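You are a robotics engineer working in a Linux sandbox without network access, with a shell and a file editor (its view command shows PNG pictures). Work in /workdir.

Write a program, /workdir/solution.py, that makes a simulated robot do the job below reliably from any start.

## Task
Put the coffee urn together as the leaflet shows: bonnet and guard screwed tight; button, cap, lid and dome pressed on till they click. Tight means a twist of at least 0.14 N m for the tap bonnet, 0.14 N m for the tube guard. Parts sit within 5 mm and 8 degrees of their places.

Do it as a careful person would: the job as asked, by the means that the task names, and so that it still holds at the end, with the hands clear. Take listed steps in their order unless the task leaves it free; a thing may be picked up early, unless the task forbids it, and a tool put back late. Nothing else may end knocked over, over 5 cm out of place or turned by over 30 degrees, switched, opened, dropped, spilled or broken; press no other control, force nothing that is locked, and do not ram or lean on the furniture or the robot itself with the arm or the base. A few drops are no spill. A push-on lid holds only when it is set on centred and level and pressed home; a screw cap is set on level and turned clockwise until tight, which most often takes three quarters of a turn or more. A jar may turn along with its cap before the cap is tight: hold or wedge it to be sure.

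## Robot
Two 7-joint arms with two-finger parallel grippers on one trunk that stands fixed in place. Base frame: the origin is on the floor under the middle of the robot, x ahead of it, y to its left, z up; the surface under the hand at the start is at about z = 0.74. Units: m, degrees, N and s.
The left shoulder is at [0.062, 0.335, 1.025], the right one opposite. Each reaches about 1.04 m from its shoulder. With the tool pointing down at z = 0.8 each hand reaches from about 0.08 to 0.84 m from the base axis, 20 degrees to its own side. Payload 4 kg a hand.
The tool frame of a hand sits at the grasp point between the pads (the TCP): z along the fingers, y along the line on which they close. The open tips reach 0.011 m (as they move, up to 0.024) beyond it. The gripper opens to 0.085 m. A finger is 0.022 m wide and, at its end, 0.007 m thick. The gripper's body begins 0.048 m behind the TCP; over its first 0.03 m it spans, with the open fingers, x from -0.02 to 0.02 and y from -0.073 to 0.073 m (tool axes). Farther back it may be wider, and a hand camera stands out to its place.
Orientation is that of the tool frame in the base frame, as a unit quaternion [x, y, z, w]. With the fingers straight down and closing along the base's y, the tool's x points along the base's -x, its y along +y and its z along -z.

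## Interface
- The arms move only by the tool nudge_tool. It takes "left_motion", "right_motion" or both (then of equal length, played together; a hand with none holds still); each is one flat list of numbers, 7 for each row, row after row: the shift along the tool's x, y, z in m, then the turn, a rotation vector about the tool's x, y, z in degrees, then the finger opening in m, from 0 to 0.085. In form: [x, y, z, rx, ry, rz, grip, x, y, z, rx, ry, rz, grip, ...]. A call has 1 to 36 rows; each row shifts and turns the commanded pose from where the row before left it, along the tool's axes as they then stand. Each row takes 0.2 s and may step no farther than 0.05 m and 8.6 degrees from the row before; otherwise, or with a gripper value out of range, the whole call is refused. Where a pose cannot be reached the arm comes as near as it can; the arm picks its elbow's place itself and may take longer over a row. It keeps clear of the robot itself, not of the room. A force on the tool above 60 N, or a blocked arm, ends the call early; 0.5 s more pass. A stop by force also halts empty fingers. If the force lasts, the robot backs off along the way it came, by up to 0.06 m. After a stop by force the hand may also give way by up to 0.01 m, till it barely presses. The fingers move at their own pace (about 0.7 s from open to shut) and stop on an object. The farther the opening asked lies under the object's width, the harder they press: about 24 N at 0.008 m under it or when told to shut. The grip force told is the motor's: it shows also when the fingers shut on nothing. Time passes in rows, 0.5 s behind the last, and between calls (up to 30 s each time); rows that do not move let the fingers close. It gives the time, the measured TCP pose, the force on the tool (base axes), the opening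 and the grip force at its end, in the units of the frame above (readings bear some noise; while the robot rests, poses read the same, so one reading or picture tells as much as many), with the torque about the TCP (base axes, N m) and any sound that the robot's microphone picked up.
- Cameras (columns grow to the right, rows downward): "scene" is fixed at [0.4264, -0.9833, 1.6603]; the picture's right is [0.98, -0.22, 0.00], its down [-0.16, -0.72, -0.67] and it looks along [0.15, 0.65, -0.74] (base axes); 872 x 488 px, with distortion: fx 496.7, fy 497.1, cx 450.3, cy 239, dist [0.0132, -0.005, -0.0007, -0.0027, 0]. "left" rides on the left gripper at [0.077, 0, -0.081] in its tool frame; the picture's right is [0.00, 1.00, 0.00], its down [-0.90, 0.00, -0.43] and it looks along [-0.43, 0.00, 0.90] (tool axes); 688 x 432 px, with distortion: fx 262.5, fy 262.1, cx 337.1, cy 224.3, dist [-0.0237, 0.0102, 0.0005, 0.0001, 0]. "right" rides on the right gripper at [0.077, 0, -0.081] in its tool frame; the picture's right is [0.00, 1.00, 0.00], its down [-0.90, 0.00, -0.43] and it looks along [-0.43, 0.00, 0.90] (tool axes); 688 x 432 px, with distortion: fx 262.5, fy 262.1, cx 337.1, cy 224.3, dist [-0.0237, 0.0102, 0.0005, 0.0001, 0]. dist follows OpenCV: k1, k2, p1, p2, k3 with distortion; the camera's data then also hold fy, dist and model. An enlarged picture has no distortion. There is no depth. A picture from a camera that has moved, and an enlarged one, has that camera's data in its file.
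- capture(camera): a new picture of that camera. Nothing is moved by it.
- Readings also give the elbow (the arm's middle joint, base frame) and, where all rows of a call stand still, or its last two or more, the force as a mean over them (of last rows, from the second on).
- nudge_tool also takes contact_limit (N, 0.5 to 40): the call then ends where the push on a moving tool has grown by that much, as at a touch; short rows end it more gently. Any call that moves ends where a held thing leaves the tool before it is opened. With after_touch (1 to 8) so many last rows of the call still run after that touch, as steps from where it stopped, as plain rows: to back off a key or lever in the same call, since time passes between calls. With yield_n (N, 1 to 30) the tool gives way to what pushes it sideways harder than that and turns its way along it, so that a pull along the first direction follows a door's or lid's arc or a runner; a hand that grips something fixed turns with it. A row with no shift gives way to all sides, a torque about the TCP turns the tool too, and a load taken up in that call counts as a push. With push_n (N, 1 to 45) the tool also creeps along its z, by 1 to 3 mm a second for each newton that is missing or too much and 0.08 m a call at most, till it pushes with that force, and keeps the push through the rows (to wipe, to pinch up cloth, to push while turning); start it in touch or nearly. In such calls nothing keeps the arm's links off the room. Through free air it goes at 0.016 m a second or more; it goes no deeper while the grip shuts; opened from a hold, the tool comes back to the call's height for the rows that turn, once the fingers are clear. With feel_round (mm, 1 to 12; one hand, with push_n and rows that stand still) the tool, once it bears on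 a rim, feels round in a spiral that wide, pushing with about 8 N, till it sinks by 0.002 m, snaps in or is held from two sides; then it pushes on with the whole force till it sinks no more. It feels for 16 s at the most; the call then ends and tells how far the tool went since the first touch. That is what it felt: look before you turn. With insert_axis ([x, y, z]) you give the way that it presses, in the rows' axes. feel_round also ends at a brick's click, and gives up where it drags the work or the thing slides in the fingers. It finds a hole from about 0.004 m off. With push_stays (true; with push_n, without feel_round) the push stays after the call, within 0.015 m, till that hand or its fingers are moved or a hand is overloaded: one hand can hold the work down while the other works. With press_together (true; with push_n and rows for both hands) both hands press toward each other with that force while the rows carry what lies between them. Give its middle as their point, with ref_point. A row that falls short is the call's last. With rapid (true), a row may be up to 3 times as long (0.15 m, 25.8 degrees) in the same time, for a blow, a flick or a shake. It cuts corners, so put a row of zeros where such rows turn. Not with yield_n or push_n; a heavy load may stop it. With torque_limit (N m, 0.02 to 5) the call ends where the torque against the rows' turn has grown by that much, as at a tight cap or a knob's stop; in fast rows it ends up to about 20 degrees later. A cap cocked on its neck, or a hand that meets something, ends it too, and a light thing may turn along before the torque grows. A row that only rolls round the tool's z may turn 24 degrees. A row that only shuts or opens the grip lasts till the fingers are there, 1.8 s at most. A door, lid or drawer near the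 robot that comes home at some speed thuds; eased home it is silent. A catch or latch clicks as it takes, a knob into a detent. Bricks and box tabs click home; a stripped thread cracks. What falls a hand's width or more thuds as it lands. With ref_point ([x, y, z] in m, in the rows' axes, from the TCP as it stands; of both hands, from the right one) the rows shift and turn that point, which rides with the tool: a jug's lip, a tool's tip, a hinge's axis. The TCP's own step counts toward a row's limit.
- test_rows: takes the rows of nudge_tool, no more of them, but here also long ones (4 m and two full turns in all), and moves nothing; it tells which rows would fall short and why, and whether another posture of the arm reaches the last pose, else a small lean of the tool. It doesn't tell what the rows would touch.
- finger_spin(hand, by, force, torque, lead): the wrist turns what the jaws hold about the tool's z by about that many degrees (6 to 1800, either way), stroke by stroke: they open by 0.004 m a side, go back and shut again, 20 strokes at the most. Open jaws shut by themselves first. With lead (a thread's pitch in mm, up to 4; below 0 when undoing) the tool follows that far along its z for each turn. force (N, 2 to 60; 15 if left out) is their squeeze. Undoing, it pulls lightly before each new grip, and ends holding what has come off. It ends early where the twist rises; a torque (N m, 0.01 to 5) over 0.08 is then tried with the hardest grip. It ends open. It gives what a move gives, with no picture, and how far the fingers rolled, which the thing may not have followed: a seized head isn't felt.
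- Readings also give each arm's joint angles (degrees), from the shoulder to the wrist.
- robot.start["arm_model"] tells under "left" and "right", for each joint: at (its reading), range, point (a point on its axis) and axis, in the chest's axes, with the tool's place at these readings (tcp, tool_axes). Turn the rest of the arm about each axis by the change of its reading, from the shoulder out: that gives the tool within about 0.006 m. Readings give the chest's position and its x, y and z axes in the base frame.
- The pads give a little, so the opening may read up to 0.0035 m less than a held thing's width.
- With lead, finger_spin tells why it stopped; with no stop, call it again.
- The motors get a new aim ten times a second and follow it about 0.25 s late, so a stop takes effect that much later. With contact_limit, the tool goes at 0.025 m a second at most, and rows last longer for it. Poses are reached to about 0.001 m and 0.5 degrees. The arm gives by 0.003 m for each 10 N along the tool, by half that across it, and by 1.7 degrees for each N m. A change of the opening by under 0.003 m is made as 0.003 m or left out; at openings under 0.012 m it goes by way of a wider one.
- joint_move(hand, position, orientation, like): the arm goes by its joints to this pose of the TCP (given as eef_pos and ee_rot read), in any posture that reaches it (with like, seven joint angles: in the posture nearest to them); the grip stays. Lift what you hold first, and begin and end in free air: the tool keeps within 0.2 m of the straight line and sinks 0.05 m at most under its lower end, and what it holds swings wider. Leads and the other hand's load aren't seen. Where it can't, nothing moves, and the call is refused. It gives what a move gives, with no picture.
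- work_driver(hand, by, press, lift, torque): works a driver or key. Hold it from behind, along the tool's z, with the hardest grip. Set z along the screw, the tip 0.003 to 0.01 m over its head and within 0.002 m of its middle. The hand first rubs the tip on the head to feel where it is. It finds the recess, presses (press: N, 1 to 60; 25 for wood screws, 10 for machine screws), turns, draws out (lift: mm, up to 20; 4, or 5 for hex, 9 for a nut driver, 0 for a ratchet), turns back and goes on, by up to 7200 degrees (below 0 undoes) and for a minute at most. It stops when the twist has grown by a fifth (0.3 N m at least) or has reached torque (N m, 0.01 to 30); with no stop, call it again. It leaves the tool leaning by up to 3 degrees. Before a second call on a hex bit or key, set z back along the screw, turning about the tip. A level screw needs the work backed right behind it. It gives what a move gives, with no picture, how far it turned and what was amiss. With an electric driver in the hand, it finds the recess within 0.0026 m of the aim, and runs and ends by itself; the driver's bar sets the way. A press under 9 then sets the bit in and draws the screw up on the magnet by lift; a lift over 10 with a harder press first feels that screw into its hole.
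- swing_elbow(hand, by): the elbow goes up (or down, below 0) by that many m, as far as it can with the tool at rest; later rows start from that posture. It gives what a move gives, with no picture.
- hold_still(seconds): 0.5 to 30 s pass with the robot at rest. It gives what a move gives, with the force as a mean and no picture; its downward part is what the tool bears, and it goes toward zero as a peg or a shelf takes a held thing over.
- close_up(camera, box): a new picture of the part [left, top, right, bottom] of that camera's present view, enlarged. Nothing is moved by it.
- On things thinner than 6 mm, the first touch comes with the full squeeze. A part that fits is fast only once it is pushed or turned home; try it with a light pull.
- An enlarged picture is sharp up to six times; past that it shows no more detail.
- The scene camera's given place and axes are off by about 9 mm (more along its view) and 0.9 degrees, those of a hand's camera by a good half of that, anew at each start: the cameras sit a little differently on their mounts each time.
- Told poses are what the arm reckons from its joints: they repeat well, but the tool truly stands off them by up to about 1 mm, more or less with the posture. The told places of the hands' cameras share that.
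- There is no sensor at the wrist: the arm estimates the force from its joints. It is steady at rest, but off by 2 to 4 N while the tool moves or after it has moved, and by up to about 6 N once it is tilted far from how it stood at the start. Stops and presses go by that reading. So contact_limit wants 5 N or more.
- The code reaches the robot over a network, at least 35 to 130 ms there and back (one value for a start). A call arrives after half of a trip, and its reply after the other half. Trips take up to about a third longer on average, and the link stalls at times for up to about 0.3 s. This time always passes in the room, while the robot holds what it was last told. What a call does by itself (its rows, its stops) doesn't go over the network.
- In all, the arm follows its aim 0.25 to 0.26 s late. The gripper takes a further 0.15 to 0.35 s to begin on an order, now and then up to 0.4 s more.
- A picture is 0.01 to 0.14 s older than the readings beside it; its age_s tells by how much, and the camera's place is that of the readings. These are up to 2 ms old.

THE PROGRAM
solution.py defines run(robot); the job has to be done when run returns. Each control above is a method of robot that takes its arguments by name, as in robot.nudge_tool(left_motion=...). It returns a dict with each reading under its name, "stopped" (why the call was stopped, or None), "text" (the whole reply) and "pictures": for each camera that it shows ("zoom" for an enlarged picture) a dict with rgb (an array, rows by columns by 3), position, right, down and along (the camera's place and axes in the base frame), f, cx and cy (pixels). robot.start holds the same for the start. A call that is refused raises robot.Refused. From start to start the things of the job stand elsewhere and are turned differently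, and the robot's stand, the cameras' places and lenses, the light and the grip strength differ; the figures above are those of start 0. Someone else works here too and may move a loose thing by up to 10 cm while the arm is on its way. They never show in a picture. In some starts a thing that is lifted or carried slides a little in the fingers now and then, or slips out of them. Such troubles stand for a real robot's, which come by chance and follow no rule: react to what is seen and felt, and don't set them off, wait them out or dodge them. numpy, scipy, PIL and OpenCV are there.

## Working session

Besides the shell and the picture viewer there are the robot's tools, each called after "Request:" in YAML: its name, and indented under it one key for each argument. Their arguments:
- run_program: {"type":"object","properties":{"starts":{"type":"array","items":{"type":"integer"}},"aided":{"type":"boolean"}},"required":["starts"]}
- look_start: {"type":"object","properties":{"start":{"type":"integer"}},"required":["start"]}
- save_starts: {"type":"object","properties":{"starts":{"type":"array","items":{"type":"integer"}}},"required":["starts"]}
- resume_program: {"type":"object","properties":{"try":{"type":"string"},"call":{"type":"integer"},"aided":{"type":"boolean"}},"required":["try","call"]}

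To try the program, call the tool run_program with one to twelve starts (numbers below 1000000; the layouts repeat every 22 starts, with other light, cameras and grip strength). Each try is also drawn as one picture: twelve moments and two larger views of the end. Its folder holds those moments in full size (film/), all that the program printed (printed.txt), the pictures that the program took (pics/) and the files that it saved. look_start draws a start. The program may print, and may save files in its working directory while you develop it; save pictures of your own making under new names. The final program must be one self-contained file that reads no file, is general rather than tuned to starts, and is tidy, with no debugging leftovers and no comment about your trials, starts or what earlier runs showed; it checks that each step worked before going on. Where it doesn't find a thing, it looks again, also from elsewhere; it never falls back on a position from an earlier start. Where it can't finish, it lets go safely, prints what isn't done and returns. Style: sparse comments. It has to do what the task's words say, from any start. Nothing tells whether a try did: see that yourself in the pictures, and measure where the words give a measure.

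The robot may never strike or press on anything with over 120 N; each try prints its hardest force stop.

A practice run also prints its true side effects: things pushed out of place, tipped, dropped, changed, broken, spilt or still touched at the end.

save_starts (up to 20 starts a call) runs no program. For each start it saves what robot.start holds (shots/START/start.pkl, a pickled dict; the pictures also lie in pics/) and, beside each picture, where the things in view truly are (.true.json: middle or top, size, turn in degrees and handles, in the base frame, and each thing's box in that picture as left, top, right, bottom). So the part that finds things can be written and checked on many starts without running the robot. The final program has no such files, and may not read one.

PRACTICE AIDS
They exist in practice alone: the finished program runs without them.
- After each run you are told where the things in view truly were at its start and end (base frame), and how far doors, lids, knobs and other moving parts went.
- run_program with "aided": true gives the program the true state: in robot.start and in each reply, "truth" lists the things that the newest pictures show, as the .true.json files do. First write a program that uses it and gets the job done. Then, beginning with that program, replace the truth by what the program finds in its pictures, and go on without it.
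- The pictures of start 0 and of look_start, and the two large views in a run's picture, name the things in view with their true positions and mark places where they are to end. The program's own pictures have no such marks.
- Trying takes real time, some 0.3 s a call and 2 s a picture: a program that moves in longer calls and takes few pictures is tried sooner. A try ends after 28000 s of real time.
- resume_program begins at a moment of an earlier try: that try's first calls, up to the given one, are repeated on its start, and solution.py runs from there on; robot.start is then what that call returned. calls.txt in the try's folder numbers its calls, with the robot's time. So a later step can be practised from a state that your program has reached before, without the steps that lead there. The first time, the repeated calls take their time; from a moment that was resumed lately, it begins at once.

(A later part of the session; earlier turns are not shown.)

```bash
cd /workdir && cat src/a_geometry.py; cat w/debug.py; cat w/build.py
```

```text
"""Puts the coffee urn together in the leaflet's order, guided by the two hand cameras.

A hand pose is [x, y, z, yaw, tilt]: yaw is the bearing of the hand's camera side, and a
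positive tilt leans the fingers toward that side. Profiles and heights over the table are in mm.
"""
import re
from contextlib import suppress
from functools import cached_property, lru_cache
from itertools import product

import cv2
import numpy as np
from scipy.sparse.csgraph import dijkstra
from scipy.spatial.transform import Rotation

MM = 0.001
TABLE = 0.74
UP = np.array([0.0, 0.0, 1.0])
GAP = 3 * MM
FINGERTIP = 0.0235
UPPER_ARM, FOREARM, WRIST = 0.4208, 0.3143, 0.3095


class Setback(Exception):
    """A step went wrong in a way that a fresh attempt may mend."""


class Cramped(Setback):
    """A part lies where the hands cannot get at it properly."""


# ---------------------------------------------------------------- geometry

def norm(v):
    return np.sqrt((v * v).sum(-1))


def unit(v):
    return v / np.maximum(norm(v), 1e-12)[..., None]


def wrap(degrees):
    return (degrees + 180) % 360 - 180


def heading(degrees):
    a = np.radians(degrees)
    return np.stack([np.cos(a), np.sin(a), 0 * a], -1)


def bearing(v):
    return np.degrees(np.arctan2(v[..., 1], v[..., 0]))


def turn(vector):
    return cv2.Rodrigues(np.asarray(vector, float))[0]


def leaning(yaw, lean):
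    """The unit vector that leans from the vertical toward a bearing."""
    return heading(yaw) * np.sin(np.radians(lean)) + UP * np.cos(np.radians(lean))


def axes_along(axis):
    return turn(heading(bearing(axis) + 90) * np.arccos(np.clip(axis[2], -1, 1)))


def frames(poses):
    """The tool's axes, as columns, for hand poses."""
    ahead, tilt = heading(poses[..., 3]), np.radians(poses[..., 4:])
    x, z = ahead * np.cos(tilt) + UP * np.sin(tilt), ahead * np.sin(tilt) - UP * np.cos(tilt)
    return np.stack([x, np.cross(z, x), z], -1)


def shifted(pose, by):
    return pose + np.r_[by, 0, 0]


def swung(pose, pivot, shift, degrees):
    """The pose after a turn about the vertical through a pivot, and a shift."""
    return np.r_[pivot + shift + turn(UP * np.radians(degrees)) @ (pose[:3] - pivot), pose[3] + degrees, pose[4]]


def pinching(points, poses):
    """The poses, moved to where they have these points between their pads."""
    along = frames(poses)[..., 2]
    tips = points + along * 0.014
    tips[..., 2] = np.maximum(tips[..., 2], TABLE + 0.003 + 0.011 * norm(along[..., :2]))
    return np.concatenate([tips - along * FINGERTIP, poses[..., 3:]], -1)


def between(a, b, step, angle):
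    """Evenly spaced poses after a, up to b."""
    count = int(max(norm(b[:3] - a[:3]) / step, norm(b[3:] - a[3:]) / angle)) + 1
    return a + (b - a) * (np.arange(count)[:, None] + 1) / count


def grid(*ranges):
    return np.stack(np.meshgrid(*ranges, indexing='ij'), -1).reshape(-1, len(ranges))


class Shape:
    """A solid of revolution; its (radius, height) profile runs with the material on its left."""
    CELL, PAD = 0.0005, 0.04

    def __init__(self, profile, colour='steel'):
        self.profile, self.colour = np.array(profile, float) * MM, colour
        self.radius, self.height = self.profile.max(0)
        self.sides = np.diff(self.profile, axis=0)
        self.normals = unit(self.sides)[:, ::-1] * [1, -1]
        size = np.int32(np.array([self.height + 2 * self.PAD, self.radius + self.PAD]) / self.CELL)
        outside = np.ones(size, np.uint8)
        cv2.fillPoly(outside, [np.int32(np.round((self.profile + [0, self.PAD]) / self.CELL))], 0)
        self.field = cv2.distanceTransform(outside, cv2.DIST_L2, 5) * self.CELL

    def distance(self, points):
        rows = np.clip((points[..., 2] + self.PAD) / self.CELL + 0.5, 0, self.field.shape[0] - 1)
        columns = np.minimum(norm(points[..., :2]) / self.CELL + 0.5, self.field.shape[1] - 1)
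        return self.field[rows.astype(int), columns.astype(int)]

    def surface(self, count):
        """Points spread evenly over the outer faces, with their normals."""
        share = (np.arange(12) + 0.5) / 12
        spots = (self.profile[:-1, None] + self.sides[:, None] * share[:, None]).reshape(-1, 2)
        outer = (self.normals[:, 0] > -0.5) | (self.profile[1:, 0] > 0.03)
        area = np.cumsum(spots[:, 0] * np.repeat(norm(self.sides) * outer, 12))
        chosen = np.searchsorted(area, (np.arange(count) + 0.5) / count * area[-1])
        out, normals = heading(np.arange(count) * 137.508), self.normals[chosen // 12]
        return out * spots[chosen, :1] + UP * spots[chosen, 1:], out * normals[:, :1] + UP * normals[:, 1:]

    def halo(self, gap):
        """Points just outside the convex hull, with their normals."""
        normals = np.array([leaning(a + 11 * (b % 2), b) for a, b in grid(range(0, 360, 22), range(15, 180, 25))])
        reach = np.c_[norm(normals[:, :2]), normals[:, 2]] @ self.profile.T
        corner = self.profile[(reach + np.random.default_rng(0).uniform(0, 3 * MM, reach.shape)).argmax(1)]
        return heading(bearing(normals)) * corner[:, :1] + UP * corner[:, 1:] + normals * gap, normals

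    def hides(self, points, eye):
        """Whether the solid lies between each point and the eye."""
        ray = unit(eye - points)
        rise = np.where(np.abs(ray[:, 2:]) < 1e-3, 1e-3, ray[:, 2:])
        (r, z), (dr, dz) = self.profile[:-1].T, self.sides.T
        t, dt = (z - points[:, 2:]) / rise, dz / rise
        x, y = points[:, :1] + t * ray[:, :1], points[:, 1:2] + t * ray[:, 1:2]
        dx, dy = dt * ray[:, :1], dt * ray[:, 1:2]
        a, b, c = dx * dx + dy * dy - dr * dr + 1e-18, x * dx + y * dy - r * dr, x * x + y * y - r * r
        square = b * b - a * c
        hit = False
        for sign in (-1, 1):
            u = (sign * np.sqrt(np.maximum(square, 0)) - b) / a
            hit = hit | ((square > 0) & (u >= 0) & (u <= 1) & (t + u * dt > 0))
        return hit.any(1)

    def outline(self, eye, step):
        """Points and tangents of the creases and silhouettes that the eye sees."""
        found = []
        for (r, z), below, above in zip(self.profile[1:-1], self.normals, self.normals[1:]):
            out = heading(np.linspace(0, 360, int(np.clip(2 * np.pi * r / step, 12, 160)), endpoint=False))
            points = out * r + UP * z
            first, second = (((eye - points) * (out * n[0] + UP * n[1])).sum(1) > 0 for n in (below, above))
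            keep = first != second if below @ above > 0.8 else first | second
            n = unit(below + above)
            found.append(np.c_[points, -out[:, 1], out[:, 0], out[:, 2], out * n[0] + UP * n[1]][keep])
        for (r, z), side, n in zip(self.profile, self.sides, self.normals):
            graze = (r * n[0] - (eye[2] - z) * n[1]) / (norm(eye[:2]) * n[0] + 1e-12)
            count = int(norm(np.cross([side[0], 0, side[1]], unit(np.array([norm(eye[:2]), 0, eye[2] - z])))) / step)
            if n[0] > 0.2 and abs(graze) < 1 and count:
                share = (np.arange(count)[:, None] + 0.5) / count
                for out in heading(bearing(eye) + np.degrees(np.arccos(graze)) * np.array([-1, 1])):
                    along = out * side[0] + UP * side[1]
                    found.append(np.c_[out * r + UP * z + share * along,
                                       np.tile(np.r_[unit(along), out * n[0] + UP * n[1]], (count, 1))])
        found = np.vstack(found)
        found = found[~self.hides(found[:, :3] + found[:, 6:] * 1e-4, eye)]
        return found[:, :3], found[:, 3:6]

    def rest(self, lean):
        """The height of the base over the table when the axis leans by this much."""
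        lean = np.radians(lean)
        return (self.profile[:, 0] * np.sin(lean) - self.profile[:, 1] * np.cos(lean)).max()


class Thing:
    def __init__(self, shape, base=None, axis=UP):
        self.shape, self.base, self.axis = shape, base, axis

    @property
    def centre(self):
        return self.base + self.axis * self.shape.height / 2

    @property
    def extent(self):
        return np.hypot(self.shape.radius, self.shape.height / 2)

    @property
    def lean(self):
        return np.degrees(np.arccos(np.clip(self.axis[2], -1, 1)))

    @property
    def lies(self):
        return 45 < self.lean < 135

    def turned(self, pivot, spin, shift=0.0):
        return Thing(self.shape, pivot + shift + turn(spin) @ (self.base - pivot), turn(spin) @ self.axis)

    def local(self, points):
        return (points - self.base) @ axes_along(self.axis)

    def distance(self, points):
        return self.shape.distance(self.local(points))

    def hides(self, points, eye):
        return self.shape.hides(self.local(points), self.local(eye))

    def hull(self):
        return self.base + self.shape.halo(0)[0] @ axes_along(self.axis).T

    def outline(self, eye, step):
        points, tangents = self.shape.outline(self.local(eye), step)
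        axes = axes_along(self.axis)
        return self.base + points @ axes.T, tangents @ axes.T

    def copy(self):
        return Thing(self.shape, self.base.copy(), self.axis.copy())


def stance(thing, yaws):
    """How far the thing's axis leans toward each bearing."""
    return np.degrees(np.arctan2(heading(yaws) @ thing.axis, thing.axis[2]))


def resting(shape, spot, yaw, lean):
    axis = leaning(yaw, lean)
    return Thing(shape, spot - axis * [1, 1, 0] * shape.height / 2 + UP * shape.rest(lean), axis)


class Leaflet:
    """A card that leans back from its foot; ahead points from the foot to behind it."""
    WIDTH, DEPTH, HEIGHT, SLOPE = 0.42, 0.195, 0.265, 0.577

    def __init__(self, foot, yaw):
        self.foot, self.axes = foot, turn(UP * np.radians(yaw))
        self.centre, self.extent = foot + self.axes @ [self.DEPTH / 2, 0, 0.05], 0.25

    def distance(self, points):
        ahead, side, up = np.moveaxis((points - self.foot) @ self.axes, -1, 0)
        front = (up * self.SLOPE - ahead) / np.hypot(1, self.SLOPE)
        return np.maximum.reduce([front, np.abs(side) - self.WIDTH / 2, ahead - self.DEPTH, up - self.HEIGHT])

    def hull(self):
        section = [(0, 0), (self.DEPTH, 0), (self.HEIGHT * self.SLOPE, self.HEIGHT)]
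        corners = np.array([(a, side * self.WIDTH / 2, up) for a, up in section for side in (-1, 1)])
        return self.foot + (corners + np.sign(corners - [0.16, 0, 0]) * [0.012, 0.025, 0.012]) @ self.axes.T


def hand_boxes(opening):
    """The gripper as boxes (low corner, high corner) in the tool frame."""
    inner = opening / 2 / MM
    back = np.interp(opening, [0.03, 0.05, 0.085], [0, 2, 12.5])
    wide = np.interp(opening, [0.03, 0.085], [65, 73])
    finger = [(11, inner, inner + 8, 17 - back, 23.5 - back), (11, inner, inner + 13, -15 - back, 17 - back),
              (14, inner, inner + 22, -27 - back, -15 - back)]
    for near, far in ((-27, -38), (-38, -49), (-49, -62)):
        finger.append((19, inner, min(wide, np.interp(-far + 2 * back, [25, 70], [inner + 22, wide])), far, near))
    boxes = [((-x, min(s * a, s * b), low), (x, max(s * a, s * b), high))
             for x, a, b, low, high in finger for s in (-1, 1)]
    boxes += [((-20, -30, -62), (20, 30, -48)), ((-22, -wide, -100), (22, wide, -62)),
              ((-38, -38, -140), (38, 38, -85)), ((38, -16, -115), (98, 16, -80)),
              ((-54, -18, -118), (-38, 18, -80)), ((-46, -46, -170), (80, 46, -140)),
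              ((-44, -44, -360), (44, 44, -170))]
    return np.array(boxes) * MM


@lru_cache(None)
def hand_points(opening):
    points = []
    for low, high in hand_boxes(opening):
        step = np.interp(-high[2], [0.02, 0.06, 0.17], [0.008, 0.016, 0.035])
        box = grid(*(np.linspace(a, b, int((b - a) / step) + 2) for a, b in zip(low, high)))
        points.append(box[(np.isclose(box, low) | np.isclose(box, high)).any(1)])
    return np.vstack(points)




# ================================================================ practice hooks
import pickle as _pk, time as _time, os as _os, traceback as _tb, resource as _res, json as _json
np.set_printoptions(precision=1, suppress=True, linewidth=200)
_NAMES={'plunger':'tap plunger','bonnet':'tap bonnet','button':'tap button','sight tube':'sight tube','guard':'tube guard','cap':'guard cap','stem':'pump stem','sleeve':'spacer sleeve','basket':'coffee basket','spreader':'spreader plate','lid':'urn lid','dome':'lid dome'}
_S=dict(n=0,truth={},job=None,clock=0,pic=0,part=None,ctx='')
_logf=open('log.txt','w',buffering=1)
def _log(*a): print('%d t%.0f'%(_S['n'],_S['clock']),*a,file=_logf)
_print=print
def print(*a,**k):
    _print(*a,**k)
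    if 'file' not in k: _log('PRINT',*a)
def _mm(v): return (np.array(v)-[0,0,TABLE])*1000
_call=Arm.call
class _Robot:
    def __init__(s,robot): s.robot,s.start,s.Refused=robot,robot.start,robot.Refused
    def __getattr__(s,name):
        def f(**kw):
            _S['n']+=1
            try: r=getattr(s.robot,name)(**kw)
            except s.Refused as e: _log('REFUSED',name,str(e)[:200]); raise
            _S['clock']=r.get('clock',_S['clock'])
            for t in r.get('truth') or []:
                o=_S['truth'].get(t['name']); _S['truth'][t['name']]=t
                if o and (norm(np.array(o['centre'])-t['centre'])>0.004 or abs(o['tilt']-t['tilt'])>3) and not(_S['part'] and _NAMES[_S['part'].name]==t['name'] and _S['part'].base is None): _log('   TRUTH moved',t['name'],_mm(o['centre']),o['yaw'],o['tilt'],'->',_mm(t['centre']),t['yaw'],t['tilt'])
            return r
        return f
def _c(self,control,**kw):
    r=_call(self,control,**kw)
    notes=[l for l in r['text'].split('\n') if l.strip() and not l.startswith(('left_','right_','chest','clock')) and 'joints allow' not in l and control not in('capture','close_up') and 'truth' not in l[:8]]
    m=kw.get(self.side+'_motion'); o={k:v for k,v in kw.items() if not k.endswith('_motion') and k not in('box','camera','hand')}
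    if control not in('capture','close_up'):
        _log('    .',self.side[0],control[:5].replace('nudge',''),len(m)//7 if m else '',''.join(k[0]+str(v) for k,v in o.items()),_mm(self.position),self.pose[3:],'F',self.force,'Tz%.2f'%self.torque[2],'T7%+.2f'%(-self.torque@self.axes[:,2]),'w%.1f'%(self.width*1000),('b%.1f'%((self.carried().base[2]-TABLE)*1000) if self.load else ''),('q%d,%d,%d'%tuple(self.joints[:3]) if (m and len(m)>28 and not o) or control!='nudge_tool' else ''),' | '.join(notes)[:260])
    return r
Arm.call=_c
def _true(name):
    t=_S['truth'].get(_NAMES[name]); return t
def _err(thing,name):
    t=_true(name)
    return 'no truth' if not t else 'err %s tilt %.1f/%s'%((thing.centre-t['centre'])*1000,thing.lean,t['tilt'])
def _uerr(job):
    u=_S['truth'].get('urn body')
    if not u: return ''
    c=np.array(u['centre'])-0.053*heading(u['yaw']-90.); return 'urn err %s %.1f'%((job.foot-c)[:2]*1000,wrap(job.yaw-u['yaw']+90))
_fit=fit
_os.makedirs('fits',exist_ok=True)
def fit(view,things,freedom,others=(),reach=0.0,pivot=None,*a,**k):
    out=_fit(view,things,freedom,others,reach,pivot,*a,**k)
    return out if _S.get('quiet') else _rec(view,things,freedom,others,reach,pivot,out)
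_fr=best_fit
def best_fit(view,guesses,freedom,others,reach,pivot=None):
    _S['quiet']=1; r=_fr(view,guesses,freedom,others,reach,pivot); _S['quiet']=0
    _rec(view,[min(guesses,key=lambda g:norm(g.base-r[0].base)+0.02*norm(g.axis-r[0].axis))],freedom,others,reach,pivot,([r[0]],r[1])); return r
def _rec(view,things,freedom,others,reach,pivot,out):
    _S['pic']+=1
    name='fits/%03d_%s_%s'%(_S['pic'],_S['part'].name.split()[-1] if _S['part'] else '',_S['ctx'])
    _log('  fit',name,'q%.2f'%out[1],'shift',(out[0][0].centre-things[0].centre)*1000,'turn %.1f'%np.degrees(np.arccos(np.clip(out[0][0].axis@things[0].axis,-1,1))))
    im=cv2.cvtColor(view.rgb,4).copy()
    for q in view.project(view.outline(out[0],others,7)[0]): cv2.circle(im,tuple(np.int32(np.clip(q,-999,9999)*16)),16,(255,0,255),-1,16,4)
    cv2.putText(im,name[5:]+' %.2f'%out[1],(4,22),0,0.8,(0,255,255),2); cv2.imwrite(name+'.jpg',im)
    key=lambda t:(t.shape.profile,t.shape.colour,t.base,t.axis)
    _pk.dump(dict(png=cv2.imencode('.png',view.rgb)[1],told=view.told,f=view.f,middle=view.middle,mount=view.arm.mount,p=view.arm.position,R=view.arm.axes,w=view.arm.width,things=[key(t) for t in things],others=[key(t) for t in others],freedom=freedom,reach=reach,pivot=pivot,out=[key(t) for t in out[0]],q=out[1],truth=dict(_S['truth'])),open(name+'.pkl','wb'))
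    return out
def _wrap(name,after=None):
    f=getattr(Job,name)
    def g(self,*a,**k):
        _S['job']=self; old=_S['ctx']; _S['ctx']=name
        if name=='install': _S['part']=a[0]
        _log('>',name,*[getattr(x,'name',getattr(x,'side',x if isinstance(x,str) else '')) for x in a]); t0=_time.process_time()
        try:
            r=f(self,*a,**k)
            if after: _log('<',name,after(self,r,*a),'cpu%.1f'%(_time.process_time()-t0))
            return r
        finally: _S['ctx']=old
    setattr(Job,name,g)
def _state(j):
    d=dict(area=j.area,foot=j.foot,yaw=j.yaw,leaflet=(j.leaflet.foot,bearing(j.leaflet.axes[:,0])),holder=j.holder and j.holder.base,mounts=[a.mount for a in j.arms],parts=[(p.base,p.axis,p.fitted,p.fallen,p.missed_at) for p in j.parts])
    _pk.dump(d,open('state_%d.pkl'%_S['n'],'wb')); return 'STATE %d'%_S['n']
def _sv(j,r): return _state(j)+' '+_uerr(j)+' area %s '%(j.area*1000)+' '.join('%s:%s'%(p.name[:4],'-' if p.base is None or not _true(p.name) else '%.0f'%(1000*norm(p.centre-_true(p.name)['centre']))) for p in j.parts)+' mounts %s'%[np.r_[a.mount[:3]*1000,np.degrees(a.mount[3:])] for a in j.arms]
_G={}; _scan=scan
def scan(*a,**k):
    g=_scan(*a,**k); _G[a[1].name]=g; return g
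def _margins(j):
    s=''
    for p in j.parts:
        t=_true(p.name)
        if not t or p.name not in _G: continue
        tc=np.array(t['centre']); g=_G[p.name]
        good=max([x[0] for x in g if norm(x[1].centre-tc)<0.03]+[0]); bad,b=max([(x[0],x[1].centre) for x in g if norm(x[1].centre-tc)>=0.03]+[(0,tc)],key=lambda x:x[0]); e=999 if p.base is None else norm(p.centre-tc)*1000
        n=min(_S['truth'].values(),key=lambda t:norm((np.array(t['centre'])-b)[:2]))
        if good<0.1 or good<2*bad or e>6: s+=' %s %.0f/%.0f(%s %.0f) e%.0f|'%(p.name[:5],100*good,100*bad,n['name'].split()[-1],1000*norm((np.array(n['centre'])-b)[:2]),e)
    l=_S['truth'].get('leaflet')
    if l: s+=' leaf %s'%np.round((j.leaflet.centre-l['centre'])[:2]*1000)
    return s
def _sv2(j,r): _log('MARGIN',_uerr(j),_margins(j)); return _sv(j,r)
_wrap('survey',_sv2); _wrap('install',lambda j,r,p:_state(j))
_wrap('locate',lambda j,r,arm,p:_err(p,p.name)); _wrap('sight',lambda j,r,*a:_uerr(j)); _wrap('measure_load',lambda j,r,arm,*a:_err(arm.carried(),arm.part.name))
_wrap('plan',lambda j,r,p:'%s %s %s %s'%(r[0].side,r[1][3:],r[2] and _mm(r[2].base),r[3][3:]))
_wrap('search',lambda j,r,p:_err(p,p.name)); _wrap('inspect',lambda j,r,arm,p,*h:r and _err(r,p.name))
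_ph=Arm.photograph
def _photo(self,things=(),*a):
    v=_ph(self,things,*a)
    if not len(things): _S.setdefault('wide',[]).append(dict(side=self.side,png=cv2.imencode('.png',v.rgb)[1],told=v.told,f=v.f,middle=v.middle,p=self.position,R=self.axes,w=self.width,mount=self.mount,n=_S['n'],ctx=_S['ctx'])); _pk.dump((_S['wide'],_S['truth'] if _S['ctx']=='survey' else _S.get('truth0'),_S['truth']),open('wide.pkl','wb'))
    if _S['ctx']=='survey': _S['truth0']=dict(_S['truth'])
    return v
Arm.photograph=_photo
for _n in('make_room','haul_urn','insert','tighten','set_down','let_go','pick'): _wrap(_n)
_run=run
def run(robot):
    if RESUME:
        def survey(j):
            d=_pk.load(open(RESUME,'rb')); j.area=d['area']; j.leaflet=Leaflet(*d['leaflet']); j.holder=None if d['holder'] is None else Thing(HOLDER,d['holder'])
            for a,m in zip(j.arms,d['mounts']): a.mount,a.calibrated,a.opening=m,True,min(0.085,float(a.width))
            for p,s in zip(j.parts,d['parts']): p.base,p.axis,p.fitted,p.fallen,p.missed_at=s
            j.set_urn(d['foot'],d['yaw']); j.untangled=1; done=[p for p in j.parts if p.fitted]; inst=j.install
            j.install=lambda p: setattr(p,'done',True) if any(p is q for q in done) else inst(p)
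        Job.survey=survey
    try: _run(_Robot(robot))
    except BaseException: _log(_tb.format_exc()); raise
    finally: _print('calls %d, robot time %.0f, cpu %.0f, mem %.0f MB'%(_S['n'],_S['clock'],_time.process_time(),_res.getrusage(0).ru_maxrss/1024))
"""build.py [final] | [resume state file]"""
import sys,glob
s=''.join(open(f).read() for f in sorted(glob.glob('/workdir/src/*.py')))
if sys.argv[1:]!=['final']: s+='\nRESUME=%r\n'%(sys.argv[1] if sys.argv[1:] else None)+open('/workdir/w/debug.py').read()
compile(s,'solution.py','exec'); open('/workdir/solution.py','w').write(s); print(len(s.split('\n')),'lines')
```

```bash
cd /workdir && grep -v SITE runs/033_start66/log.txt | tail -120 | cut -c1-200; ls runs/033_start66
```

```text
1132 t1549    TRUTH moved pump stem [ 593. -219.  132.] 138.0 0 -> [ 520. -160.  146.] 137.0 40
1132 t1549    TRUTH moved spacer sleeve [ 592. -219.  131.] 150.0 0 -> [ 520. -160.  145.] 153.0 40
1132 t1549    TRUTH moved coffee basket [ 592. -219.  161.] -101.0 0 -> [ 505. -148.  168.] -106.0 40
1132 t1549    TRUTH moved spreader plate [ 592. -219.  190.] 80.0 0 -> [ 491. -137.  192.] 75.0 40
1132 t1549    TRUTH moved tap bonnet [ 765. -210.  103.] -50.0 0 -> [ 690. -149.  199.] -53.0 36
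1132 t1549    TRUTH moved tap button [ 765. -210.  127.] -29.0 0 -> [ 677. -139.  219.] -26.0 37
1132 t1549    TRUTH moved tube guard [ 705. -213.  140.] 157.0 0 -> [ 619. -144.  204.] 160.0 36
1132 t1549    TRUTH moved guard cap [ 705. -213.  184.] -123.0 0 -> [ 599. -128.  239.] -124.0 36
1132 t1549    TRUTH moved urn lid [ 593. -218.  218.] -26.0 0 -> [ 484. -132.  218.] -23.0 36
1132 t1549     . r  7  [ 462.4 -121.2  264.3] [5.  3.4] F [ 0.2  0.1 11.8] Tz0.11 T7+0.13 w27.4 b230.5 q34,19,9 
1133 t1550    TRUTH moved urn body [ 584. -166.  147.] 88.0 36 -> [ 606. -136.  117.] 50.0 82
1133 t1550    TRUTH moved tap plunger [ 689. -148.  199.] 1.0 37 -> [688. -80. 182.] 37.0 83
1133 t1550    TRUTH moved sight tube [ 619. -143.  201.] -80.0 38 -> [624. -81. 152.] -123.0 85
1133 t1550    TRUTH moved pump stem [ 520. -160.  146.] 137.0 40 -> [ 551. -136.   87.] -156.0 86
1133 t1550    TRUTH moved spacer sleeve [ 520. -160.  145.] 153.0 40 -> [ 551. -137.   86.] -151.0 86
1133 t1550    TRUTH moved coffee basket [ 505. -148.  168.] -106.0 40 -> [ 533. -113.   88.] -137.0 86
1133 t1550    TRUTH moved spreader plate [ 491. -137.  192.] 75.0 40 -> [515. -90.  91.] 43.0 86
1133 t1550    TRUTH moved tap bonnet [ 690. -149.  199.] -53.0 36 -> [689. -81. 182.] -30.0 82
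1133 t1550    TRUTH moved tap button [ 677. -139.  219.] -26.0 37 -> [672. -61. 184.] 33.0 83
1133 t1550    TRUTH moved tube guard [ 619. -144.  204.] 160.0 36 -> [624. -80. 154.] -154.0 82
1133 t1550    TRUTH moved guard cap [ 599. -128.  239.] -124.0 36 -> [596. -46. 160.] -138.0 82
1133 t1550    TRUTH moved urn lid [ 484. -132.  218.] -23.0 36 -> [497. -72. 103.] 24.0 82
1133 t1550     . r  11  [465.3 -74.8 248.2] [10.1  5.4] F [ 1.8  0.6 -5.8] Tz0.11 T7+0.12 w27.4 b214.3 q38,22,7 stops so far: 1, the hardest at 64 N | stopped in row 4 (right hand): the force on the t
1133 t1550 PRINT Trying again: the right hand was held up on its way.
1133 t1550 > insert right dome 
1134 t1553     . r  8  [ 546.2 -226.5  309.3] [10.1  5.7] F [ 1.   1.5 -1. ] Tz0.07 T7+0.11 w27.4 b275.4 q18,21,9 stops so far: 1, the hardest at 64 N
1134 t1553 > measure_load right
1135 t1553   fit fits/173_dome_measure_load q0.28 shift [-3.  -0.4  1.4] turn 1.6
1135 t1553   fit fits/174_dome_measure_load q0.38 shift [-1.  -0.2  0.1] turn 0.1
1135 t1553 < measure_load err [-2.1 -0.2 -6.7] tilt 6.0/174 cpu2.0
1135 t1553 > sight right well
1136 t1553   fit fits/175_dome_sight q0.06 shift [-7.3  6.1  0. ] turn 0.0
1136 t1553 PRINT Trying again: the urn is not where it was.
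1139 t1558     . r  10  [ 429.3 -419.7  380.5] [0.1 0.3] F [ 2.3  0.8 -1. ] Tz0.05 T7+0.05 w16.3 b348.8 q1,8,18 heard: thud | stops so far: 1, the hardest at 64 N | stopped in row 10 (right hand): the
1140 t1559     . r  1  [ 429.3 -419.2  380.4] [0.2 0.3] F [ 1.9  0.5 -0.9] Tz0.06 T7+0.06 w38.4   stops so far: 1, the hardest at 64 N
1141 t1561     . l  10  [660.6  50.  340.4] [-14.4  27.9] F [-0.9 -0.1 -0.2] Tz0.31 T7+0.28 w31.5  q30,29,4 stops so far: 1, the hardest at 64 N
1143 t1563     . l  6  [663.2 257.3 340.6] [-26.5  28. ] F [ 0.1 -0.3  0.5] Tz0.38 T7+0.33 w31.5  q-2,23,-5 stops so far: 1, the hardest at 64 N
1145 t1566     . l  7  [617.4 251.7 334.2] [15.8 18.7] F [ 0.9 -0.2  0.6] Tz0.11 T7+0.12 w31.5  q19,22,10 stops so far: 1, the hardest at 64 N
1146 t1568     . l  7  [570.1 246.3 327.8] [58.5  9.3] F [-0.3 -1.2  1.2] Tz0.02 T7+0.03 w31.5  q25,26,19 stops so far: 1, the hardest at 64 N
1147 t1570     . l  7  [524.  240.9 321.3] [100.9  -0.1] F [ 0.3 -0.1  0. ] Tz-0.12 T7-0.12 w31.5  q28,23,28 stops so far: 1, the hardest at 64 N
1149 t1571     . l  5  [492.2 270.3 340.6] [67.2 -0.3] F [-0.4 -1.   0.8] Tz0.07 T7+0.07 w31.5  q23,17,22 stops so far: 1, the hardest at 64 N
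1150 t1573     . l  5  [461.  300.  360.4] [33.5 -0.1] F [ 0.  -0.2  0.3] Tz-0.03 T7-0.03 w31.5  q17,12,17 stops so far: 1, the hardest at 64 N
1151 t1574     . l  5  [429.4 329.6 379.6] [-0.1  0.2] F [ 1.  -1.   0.4] Tz0.00 T7-0.00 w31.5  q12,7,14 stops so far: 1, the hardest at 64 N
1152 t1576     . r  6  [ 456.6 -467.5  349.9] [-40.3  -0. ] F [-0.1  0.7  0.1] Tz0.10 T7+0.10 w38.4  q0,15,25 stops so far: 1, the hardest at 64 N
1153 t1578     . r  6  [ 482.8 -514.7  320.2] [-80.5  -0.2] F [ 0.8  1.1 -0.5] Tz-0.03 T7-0.03 w38.4  q-2,22,32 stops so far: 1, the hardest at 64 N
1155 t1580     . r  6  [ 578.9 -501.2  329.6] [-42.5  14.1] F [-0.7 -0.4 -1.9] Tz0.15 T7+0.14 w38.4  q0,24,24 stops so far: 1, the hardest at 64 N
1156 t1581     . r  6  [ 675.  -489.2  339.7] [-4.5 28. ] F [ 1.3  0.2 -0.4] Tz0.07 T7+0.13 w38.4  q-11,25,10 stops so far: 1, the hardest at 64 N
1158 t1584     . r  7  [ 685.6 -214.1  339.7] [30.8 27.9] F [ 2.1  0.3 -1. ] Tz0.02 T7+0.04 w38.4  q4,27,0 stops so far: 1, the hardest at 64 N
1160 t1585     . r  6  [ 597.4 -249.1  330.2] [63.7 14. ] F [ 3.1  0.3 -0.4] Tz0.13 T7+0.07 w38.4  q-3,27,-7 stops so far: 1, the hardest at 64 N
1161 t1587     . r  6  [ 508.9 -283.6  319.5] [96.3 -0. ] F [2.8 0.8 0.2] Tz0.14 T7+0.14 w38.4  q-2,20,-12 stops so far: 1, the hardest at 64 N
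1162 t1587 PRINT Trying again: the urn is not to be seen.
1165 t1591     . r  7  [ 469.7 -351.9  349.7] [48.  0.] F [ 2.1  2.5 -0.4] Tz0.05 T7+0.05 w38.4  q-5,13,-2 stops so far: 1, the hardest at 64 N
1166 t1593     . r  7  [ 430.1 -420.2  380.6] [-0.3 -0. ] F [ 1.7  1.5 -1.3] Tz0.13 T7+0.13 w38.4  q-8,9,6 stops so far: 1, the hardest at 64 N
1167 t1594     . l  6  [459.4 245.3 359.2] [-36.6  -0.5] F [-1.8  0.7  0.3] Tz0.17 T7+0.17 w31.5  q16,13,6 stops so far: 1, the hardest at 64 N
1168 t1596     . l  6  [488.6 160.7 339.6] [-72.9  -0.2] F [-0.5 -0.6  0.9] Tz0.05 T7+0.05 w31.5  q19,20,-2 stops so far: 1, the hardest at 64 N
1169 t1598     . l  6  [517.8  77.2 319.2] [-109.5   -0.1] F [-0.6  0.4  0.6] Tz0.18 T7+0.18 w31.5  q24,30,-8 stops so far: 1, the hardest at 64 N
1171 t1600     . l  6  [579.4  35.2 329.8] [-74.7  13.8] F [ 0.1  0.4 -0.2] Tz0.15 T7+0.11 w31.5  q21,34,-4 stops so far: 1, the hardest at 64 N
1172 t1602     . l  6  [641.   -6.7 340.2] [-39.4  28. ] F [-1.  -0.4  1.2] Tz0.28 T7+0.24 w31.5  q29,30,3 stops so far: 1, the hardest at 64 N
1174 t1604     . l  7  [653.4 218.5 339.6] [ 9.  27.6] F [ 0.3 -1.1  1. ] Tz0.17 T7+0.19 w31.5  q32,23,25 stops so far: 1, the hardest at 64 N
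1176 t1606     . l  7  [558.9 229.4 329.8] [50.1 13.9] F [-0.7 -0.6  0.4] Tz0.15 T7+0.19 w31.5  q40,25,34 stops so far: 1, the hardest at 64 N
1177 t1608     . l  7  [463.7 240.2 320.1] [91.3  0.2] F [0.2 0.4 0. ] Tz0.15 T7+0.15 w31.5  q43,16,41 stops so far: 1, the hardest at 64 N
1179 t1610     . l  7  [447.2 285.  350.5] [45.6 -0.2] F [-0.1 -1.  -0.2] Tz0.05 T7+0.05 w31.5  q33,11,34 stops so far: 1, the hardest at 64 N
1180 t1612     . l  7  [430.1 329.9 380.3] [-0.   0.1] F [-1.3 -1.9  0. ] Tz0.08 T7+0.08 w31.5  q25,7,29 stops so far: 1, the hardest at 64 N
1181 t1614     . r  6  [ 460.4 -474.7  350.2] [-39.   -0.3] F [ 1.   2.1 -0.3] Tz-0.02 T7-0.02 w38.4  q-10,15,14 stops so far: 1, the hardest at 64 N
1182 t1616     . r  6  [ 491.  -529.5  320.3] [-78.2   0. ] F [-0.5  1.4  0.1] Tz0.10 T7+0.10 w38.4  q-11,23,22 stops so far: 1, the hardest at 64 N
1184 t1618     . r  8  [ 559.3 -500.5  329.7] [-31.1  14. ] F [ 1.1  0.9 -1.2] Tz0.05 T7+0.12 w38.4  q-8,20,12 stops so far: 1, the hardest at 64 N
1185 t1620     . r  8  [ 628.3 -471.4  339.5] [16.  28.2] F [ 1.3  0.2 -0.5] Tz0.04 T7+0.09 w38.4  q-25,22,-4 stops so far: 1, the hardest at 64 N
1187 t1622     . r  7  [ 663.1 -213.6  340.1] [32.  27.8] F [ 0.6 -0.2  0. ] Tz-0.01 T7+0.09 w38.4  q-1,24,-9 stops so far: 1, the hardest at 64 N
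1189 t1624     . r  7  [ 515.4 -309.   319.5] [70.6 -0.1] F [ 2.4  1.5 -0.3] Tz0.09 T7+0.09 w38.4  q-6,21,-13 stops so far: 1, the hardest at 64 N
1190 t1624 PRINT Trying again: the urn is not to be seen.
1193 t1628     . r  6  [ 472.4 -364.7  350.3] [35.2  0.1] F [-0.1  1.  -1.8] Tz0.02 T7+0.02 w38.4  q-9,14,-5 stops so far: 1, the hardest at 64 N
1194 t1630     . r  6  [ 429.5 -420.1  380.8] [-0.5  0.2] F [ 3.3  1.3 -0.2] Tz0.01 T7+0.01 w38.4  q-12,8,1 stops so far: 1, the hardest at 64 N
1195 t1632     . l  6  [471.4 204.4 349.8] [-41.2  -0.1] F [-0.7 -0.1  1.3] Tz0.29 T7+0.29 w31.5  q32,16,22 stops so far: 1, the hardest at 64 N
1196 t1633     . l  6  [512.9  78.7 319.4] [-82.5  -0.4] F [-1.  -0.2  0.7] Tz0.07 T7+0.07 w31.5  q34,29,10 stops so far: 1, the hardest at 64 N
1198 t1635     . l  6  [547.4  44.8 331.1] [-49.5  13.7] F [-0.9 -0.4  0.8] Tz0.36 T7+0.34 w31.5  q38,26,17 stops so far: 1, the hardest at 64 N
1199 t1637     . l  6  [582.7  10.  339.5] [-16.  28.] F [0.  0.9 1.1] Tz0.04 T7+0.07 w31.5  q54,24,29 stops so far: 1, the hardest at 64 N
1201 t1639     . l  8  [671.5 277.1 340.4] [ 5.4 27.7] F [-0.8  0.1  0.2] Tz-0.05 T7+0.04 w31.5  q29,24,34 stops so far: 1, the hardest at 64 N
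1203 t1641     . l  7  [593.6 280.2 330.6] [45.8 13.8] F [-0.5 -0.5  0.8] Tz0.15 T7+0.20 w31.5  q39,29,47 stops so far: 1, the hardest at 64 N
1204 t1643     . l swing  b0.03701529041019479 [593.7 280.5 330.1] [45.7 13.8] F [-1.7 -1.3  0.4] Tz0.08 T7+0.13 w31.5  q29,26,29 left hand out of reach, approached as far as the arm can: row 1 | stop
1205 t1645     . l  7  [515.4 283.9 320.4] [86.5 -0. ] F [-0.5 -0.6  0.5] Tz0.16 T7+0.16 w31.5  q29,22,36 stops so far: 1, the hardest at 64 N
1207 t1647     . l  7  [473.3 307.1 350.6] [43.2  0. ] F [-1.1 -0.9 -0.4] Tz-0.02 T7-0.02 w31.5  q24,14,28 stops so far: 1, the hardest at 64 N
1208 t1649     . l  7  [430.4 330.4 380.4] [ 0.2 -0.3] F [0.6 0.3 0.7] Tz0.12 T7+0.12 w31.5  q18,7,22 stops so far: 1, the hardest at 64 N
1209 t1650     . r  6  [ 442.6 -475.2  360.3] [-35.6  -0.3] F [-0.1  0.7 -0.6] Tz0.00 T7-0.00 w38.4  q-14,13,8 stops so far: 1, the hardest at 64 N
1210 t1652     . r  6  [ 454.7 -529.9  340.4] [-70.7   0.1] F [0.6 2.3 0.6] Tz0.12 T7+0.12 w38.4  q-16,18,15 stops so far: 1, the hardest at 64 N
1211 t1654     . r  6  [ 466.6 -583.8  321. ] [-106.   -0.] F [2.6 1.5 0.1] Tz0.08 T7+0.08 w38.4  q-17,24,23 stops so far: 1, the hardest at 64 N
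1213 t1656     . r  7  [ 573.4 -530.3  330.6] [-62.5  13.9] F [ 1.6  0.5 -0.3] Tz0.08 T7+0.11 w38.4  q-6,26,15 stops so far: 1, the hardest at 64 N
1214 t1658     . r  7  [ 679.7 -476.8  339.9] [-19.3  27.9] F [ 0.8  1.5 -0.1] Tz0.05 T7+0.17 w38.4  q-10,25,2 stops so far: 1, the hardest at 64 N
1216 t1659     . r  4  [ 682.1 -327.9  341. ] [ 6.5 27.9] F [ 1.6 -0.5  0.2] Tz0.14 T7+0.16 w38.4   stops so far: 1, the hardest at 64 N
1217 t1662     . r  4  [ 685.9 -179.2  340.5] [32.5 28.2] F [-0.3 -0.5  0.2] Tz-0.04 T7+0.09 w38.4   stops so far: 1, the hardest at 64 N
1219 t1664     . r  5  [ 580.6 -226.6  329.8] [61.7 13.9] F [0.3 0.8 1. ] Tz-0.11 T7-0.08 w38.4  q-10,26,-24 stops so far: 1, the hardest at 64 N
1220 t1666     . r  5  [ 474.5 -274.6  320. ] [90.6 -0.2] F [1.5 2.5 0.2] Tz0.15 T7+0.15 w38.4  q-13,17,-29 stops so far: 1, the hardest at 64 N
1221 t1666 PRINT Trying again: the urn is not to be seen.
1224 t1670     . r  7  [ 452.2 -347.5  350.6] [45.4  0.1] F [ 1.3  1.9 -0.9] Tz-0.01 T7-0.01 w38.4  q-17,12,-18 stops so far: 1, the hardest at 64 N
1225 t1671     . r  7  [ 429.9 -420.4  380.7] [-0.2  0.1] F [ 1.3  1.2 -0.5] Tz0.15 T7+0.15 w38.4  q-21,9,-9 stops so far: 1, the hardest at 64 N
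1226 t1673     . l  6  [447.6 196.1 350.7] [-38.3  -0.3] F [-1.  -0.5  0.6] Tz0.20 T7+0.20 w31.5  q27,13,10 stops so far: 1, the hardest at 64 N
1227 t1675     . l  6  [464.2  63.  320.1] [-76.6  -0.3] F [-1.  -0.1 -0.2] Tz0.08 T7+0.08 w31.5  q34,24,2 stops so far: 1, the hardest at 64 N
1229 t1677     . l  5  [558.4  31.1 330. ] [-45.   13.7] F [-0.4  0.2 -0.2] Tz0.25 T7+0.25 w31.5  q33,27,7 stops so far: 1, the hardest at 64 N
1230 t1678     . l  5  [652.   -0.7 339.6] [-13.  28.] F [-0.4  0.6  1.5] Tz0.28 T7+0.33 w31.5  q43,33,19 stops so far: 1, the hardest at 64 N
1232 t1680     . l  7  [686.4 248.8 339.6] [-3.6 27.8] F [-0.9 -0.4  0.2] Tz0.08 T7+0.05 w31.5  q21,25,20 stops so far: 1, the hardest at 64 N
1234 t1682     . l  6  [619.2 261.  333.1] [33.9 18.5] F [-0.5  0.7  0.2] Tz0.13 T7+0.18 w31.5  q34,27,34 stops so far: 1, the hardest at 64 N
1235 t1684     . l  6  [551.7 274.3 326.3] [71.5  9.4] F [0.9 0.  0.9] Tz-0.02 T7-0.02 w31.5  q37,27,43 stops so far: 1, the hardest at 64 N
1236 t1686     . l  6  [484.3 286.5 320.2] [109.    0.1] F [-1.5 -1.2  0.6] Tz0.34 T7+0.34 w31.5  q41,20,51 stops so far: 1, the hardest at 64 N
1238 t1688     . l  6  [466.4 301.4 339.8] [72.2  0.2] F [-0.3 -0.4 -0.8] Tz0.12 T7+0.12 w31.5  q36,15,43 stops so far: 1, the hardest at 64 N
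1239 t1689     . l  6  [448.3 315.6 359.6] [36.3  0.1] F [-0.3 -0.2 -0.8] Tz0.30 T7+0.30 w31.5  q31,11,37 stops so far: 1, the hardest at 64 N
1240 t1691     . l  6  [430.8 330.4 380.3] [ 0.2 -0.2] F [ 0.  -0.5  0.4] Tz-0.14 T7-0.14 w31.5  q27,8,32 stops so far: 1, the hardest at 64 N
1241 t1693     . r  7  [ 485.  -491.   350.6] [-49.   -0.3] F [0.6 1.5 0.3] Tz0.17 T7+0.17 w38.4  q-20,19,0 stops so far: 1, the hardest at 64 N
1242 t1695     . r  7  [ 539.3 -561.   320.4] [-98.   -0.1] F [-0.1  0.8  0.5] Tz0.08 T7+0.08 w38.4  q-20,31,10 stops so far: 1, the hardest at 64 N
1244 t1697     . r  7  [ 609.4 -536.1  330. ] [-57.6  14.1] F [ 1.7 -0.7  0. ] Tz0.12 T7+0.15 w38.4  q-13,30,4 stops so far: 1, the hardest at 64 N
1245 t1699     . r  7  [ 680.1 -512.   341.2] [-16.9  28.2] F [ 0.   0.9 -0.2] Tz-0.03 T7+0.12 w38.4  q-20,27,-7 stops so far: 1, the hardest at 64 N
1247 t1702     . r  7  [ 681.6 -234.3  340.6] [ 7.8 28.1] F [ 1.1  0.9 -0.1] Tz-0.12 T7+0.04 w38.4  q-1,25,-16 stops so far: 1, the hardest at 64 N
1249 t1705     . r  5  [ 619.2 -257.9  333.9] [41.1 18.6] F [1.3 0.5 1.3] Tz-0.05 T7+0.04 w38.4  q-16,27,-29 stops so far: 1, the hardest at 64 N
1250 t1706     . r  5  [ 556.9 -282.8  327.7] [74.6  9.2] F [ 3.   1.7 -1.3] Tz0.08 T7+0.04 w38.4  q-21,27,-35 stops so far: 1, the hardest at 64 N
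1251 t1708     . r  5  [ 491.6 -306.1  320. ] [108.2  -0.1] F [2.9 2.  0.5] Tz-0.01 T7-0.01 w38.4  q-25,22,-42 stops so far: 1, the hardest at 64 N
1252 t1708 PRINT Trying again: the urn is not to be seen.
1252 t1708 PRINT Stopping: the dome could not be fitted.
1253 t1710     . l  1  [430.9 330.  380. ] [ 0.2 -0.2] F [-0.2 -0.3  1.1] Tz-0.04 T7-0.04 w31.5   stops so far: 1, the hardest at 64 N
1254 t1712     . r  6  [ 471.2 -343.2  339.5] [72.3  0.1] F [ 1.7  1.9 -1.6] Tz0.08 T7+0.08 w38.4  q-27,16,-34 stops so far: 1, the hardest at 64 N
1255 t1714     . r  6  [ 450.8 -381.1  359.1] [35.9  0.1] F [ 2.   0.9 -2. ] Tz0.08 T7+0.08 w38.4  q-28,13,-26 stops so far: 1, the hardest at 64 N
1256 t1715     . r  6  [ 429.8 -419.6  378.9] [ 0.1 -0.1] F [ 1.6  2.3 -0.6] Tz0.10 T7+0.10 w38.4  q-29,10,-18 stops so far: 1, the hardest at 64 N
1256 t1715 PRINT Not done: dome.
calls.txt
film
film.png
fits
log.txt
pics
printed.txt
solution.py
state_183.pkl
state_228.pkl
state_268.pkl
state_36.pkl
state_450.pkl
state_503.pkl
state_547.pkl
state_638.pkl
state_679.pkl
state_69.pkl
state_804.pkl
state_861.pkl
wide.pkl
```

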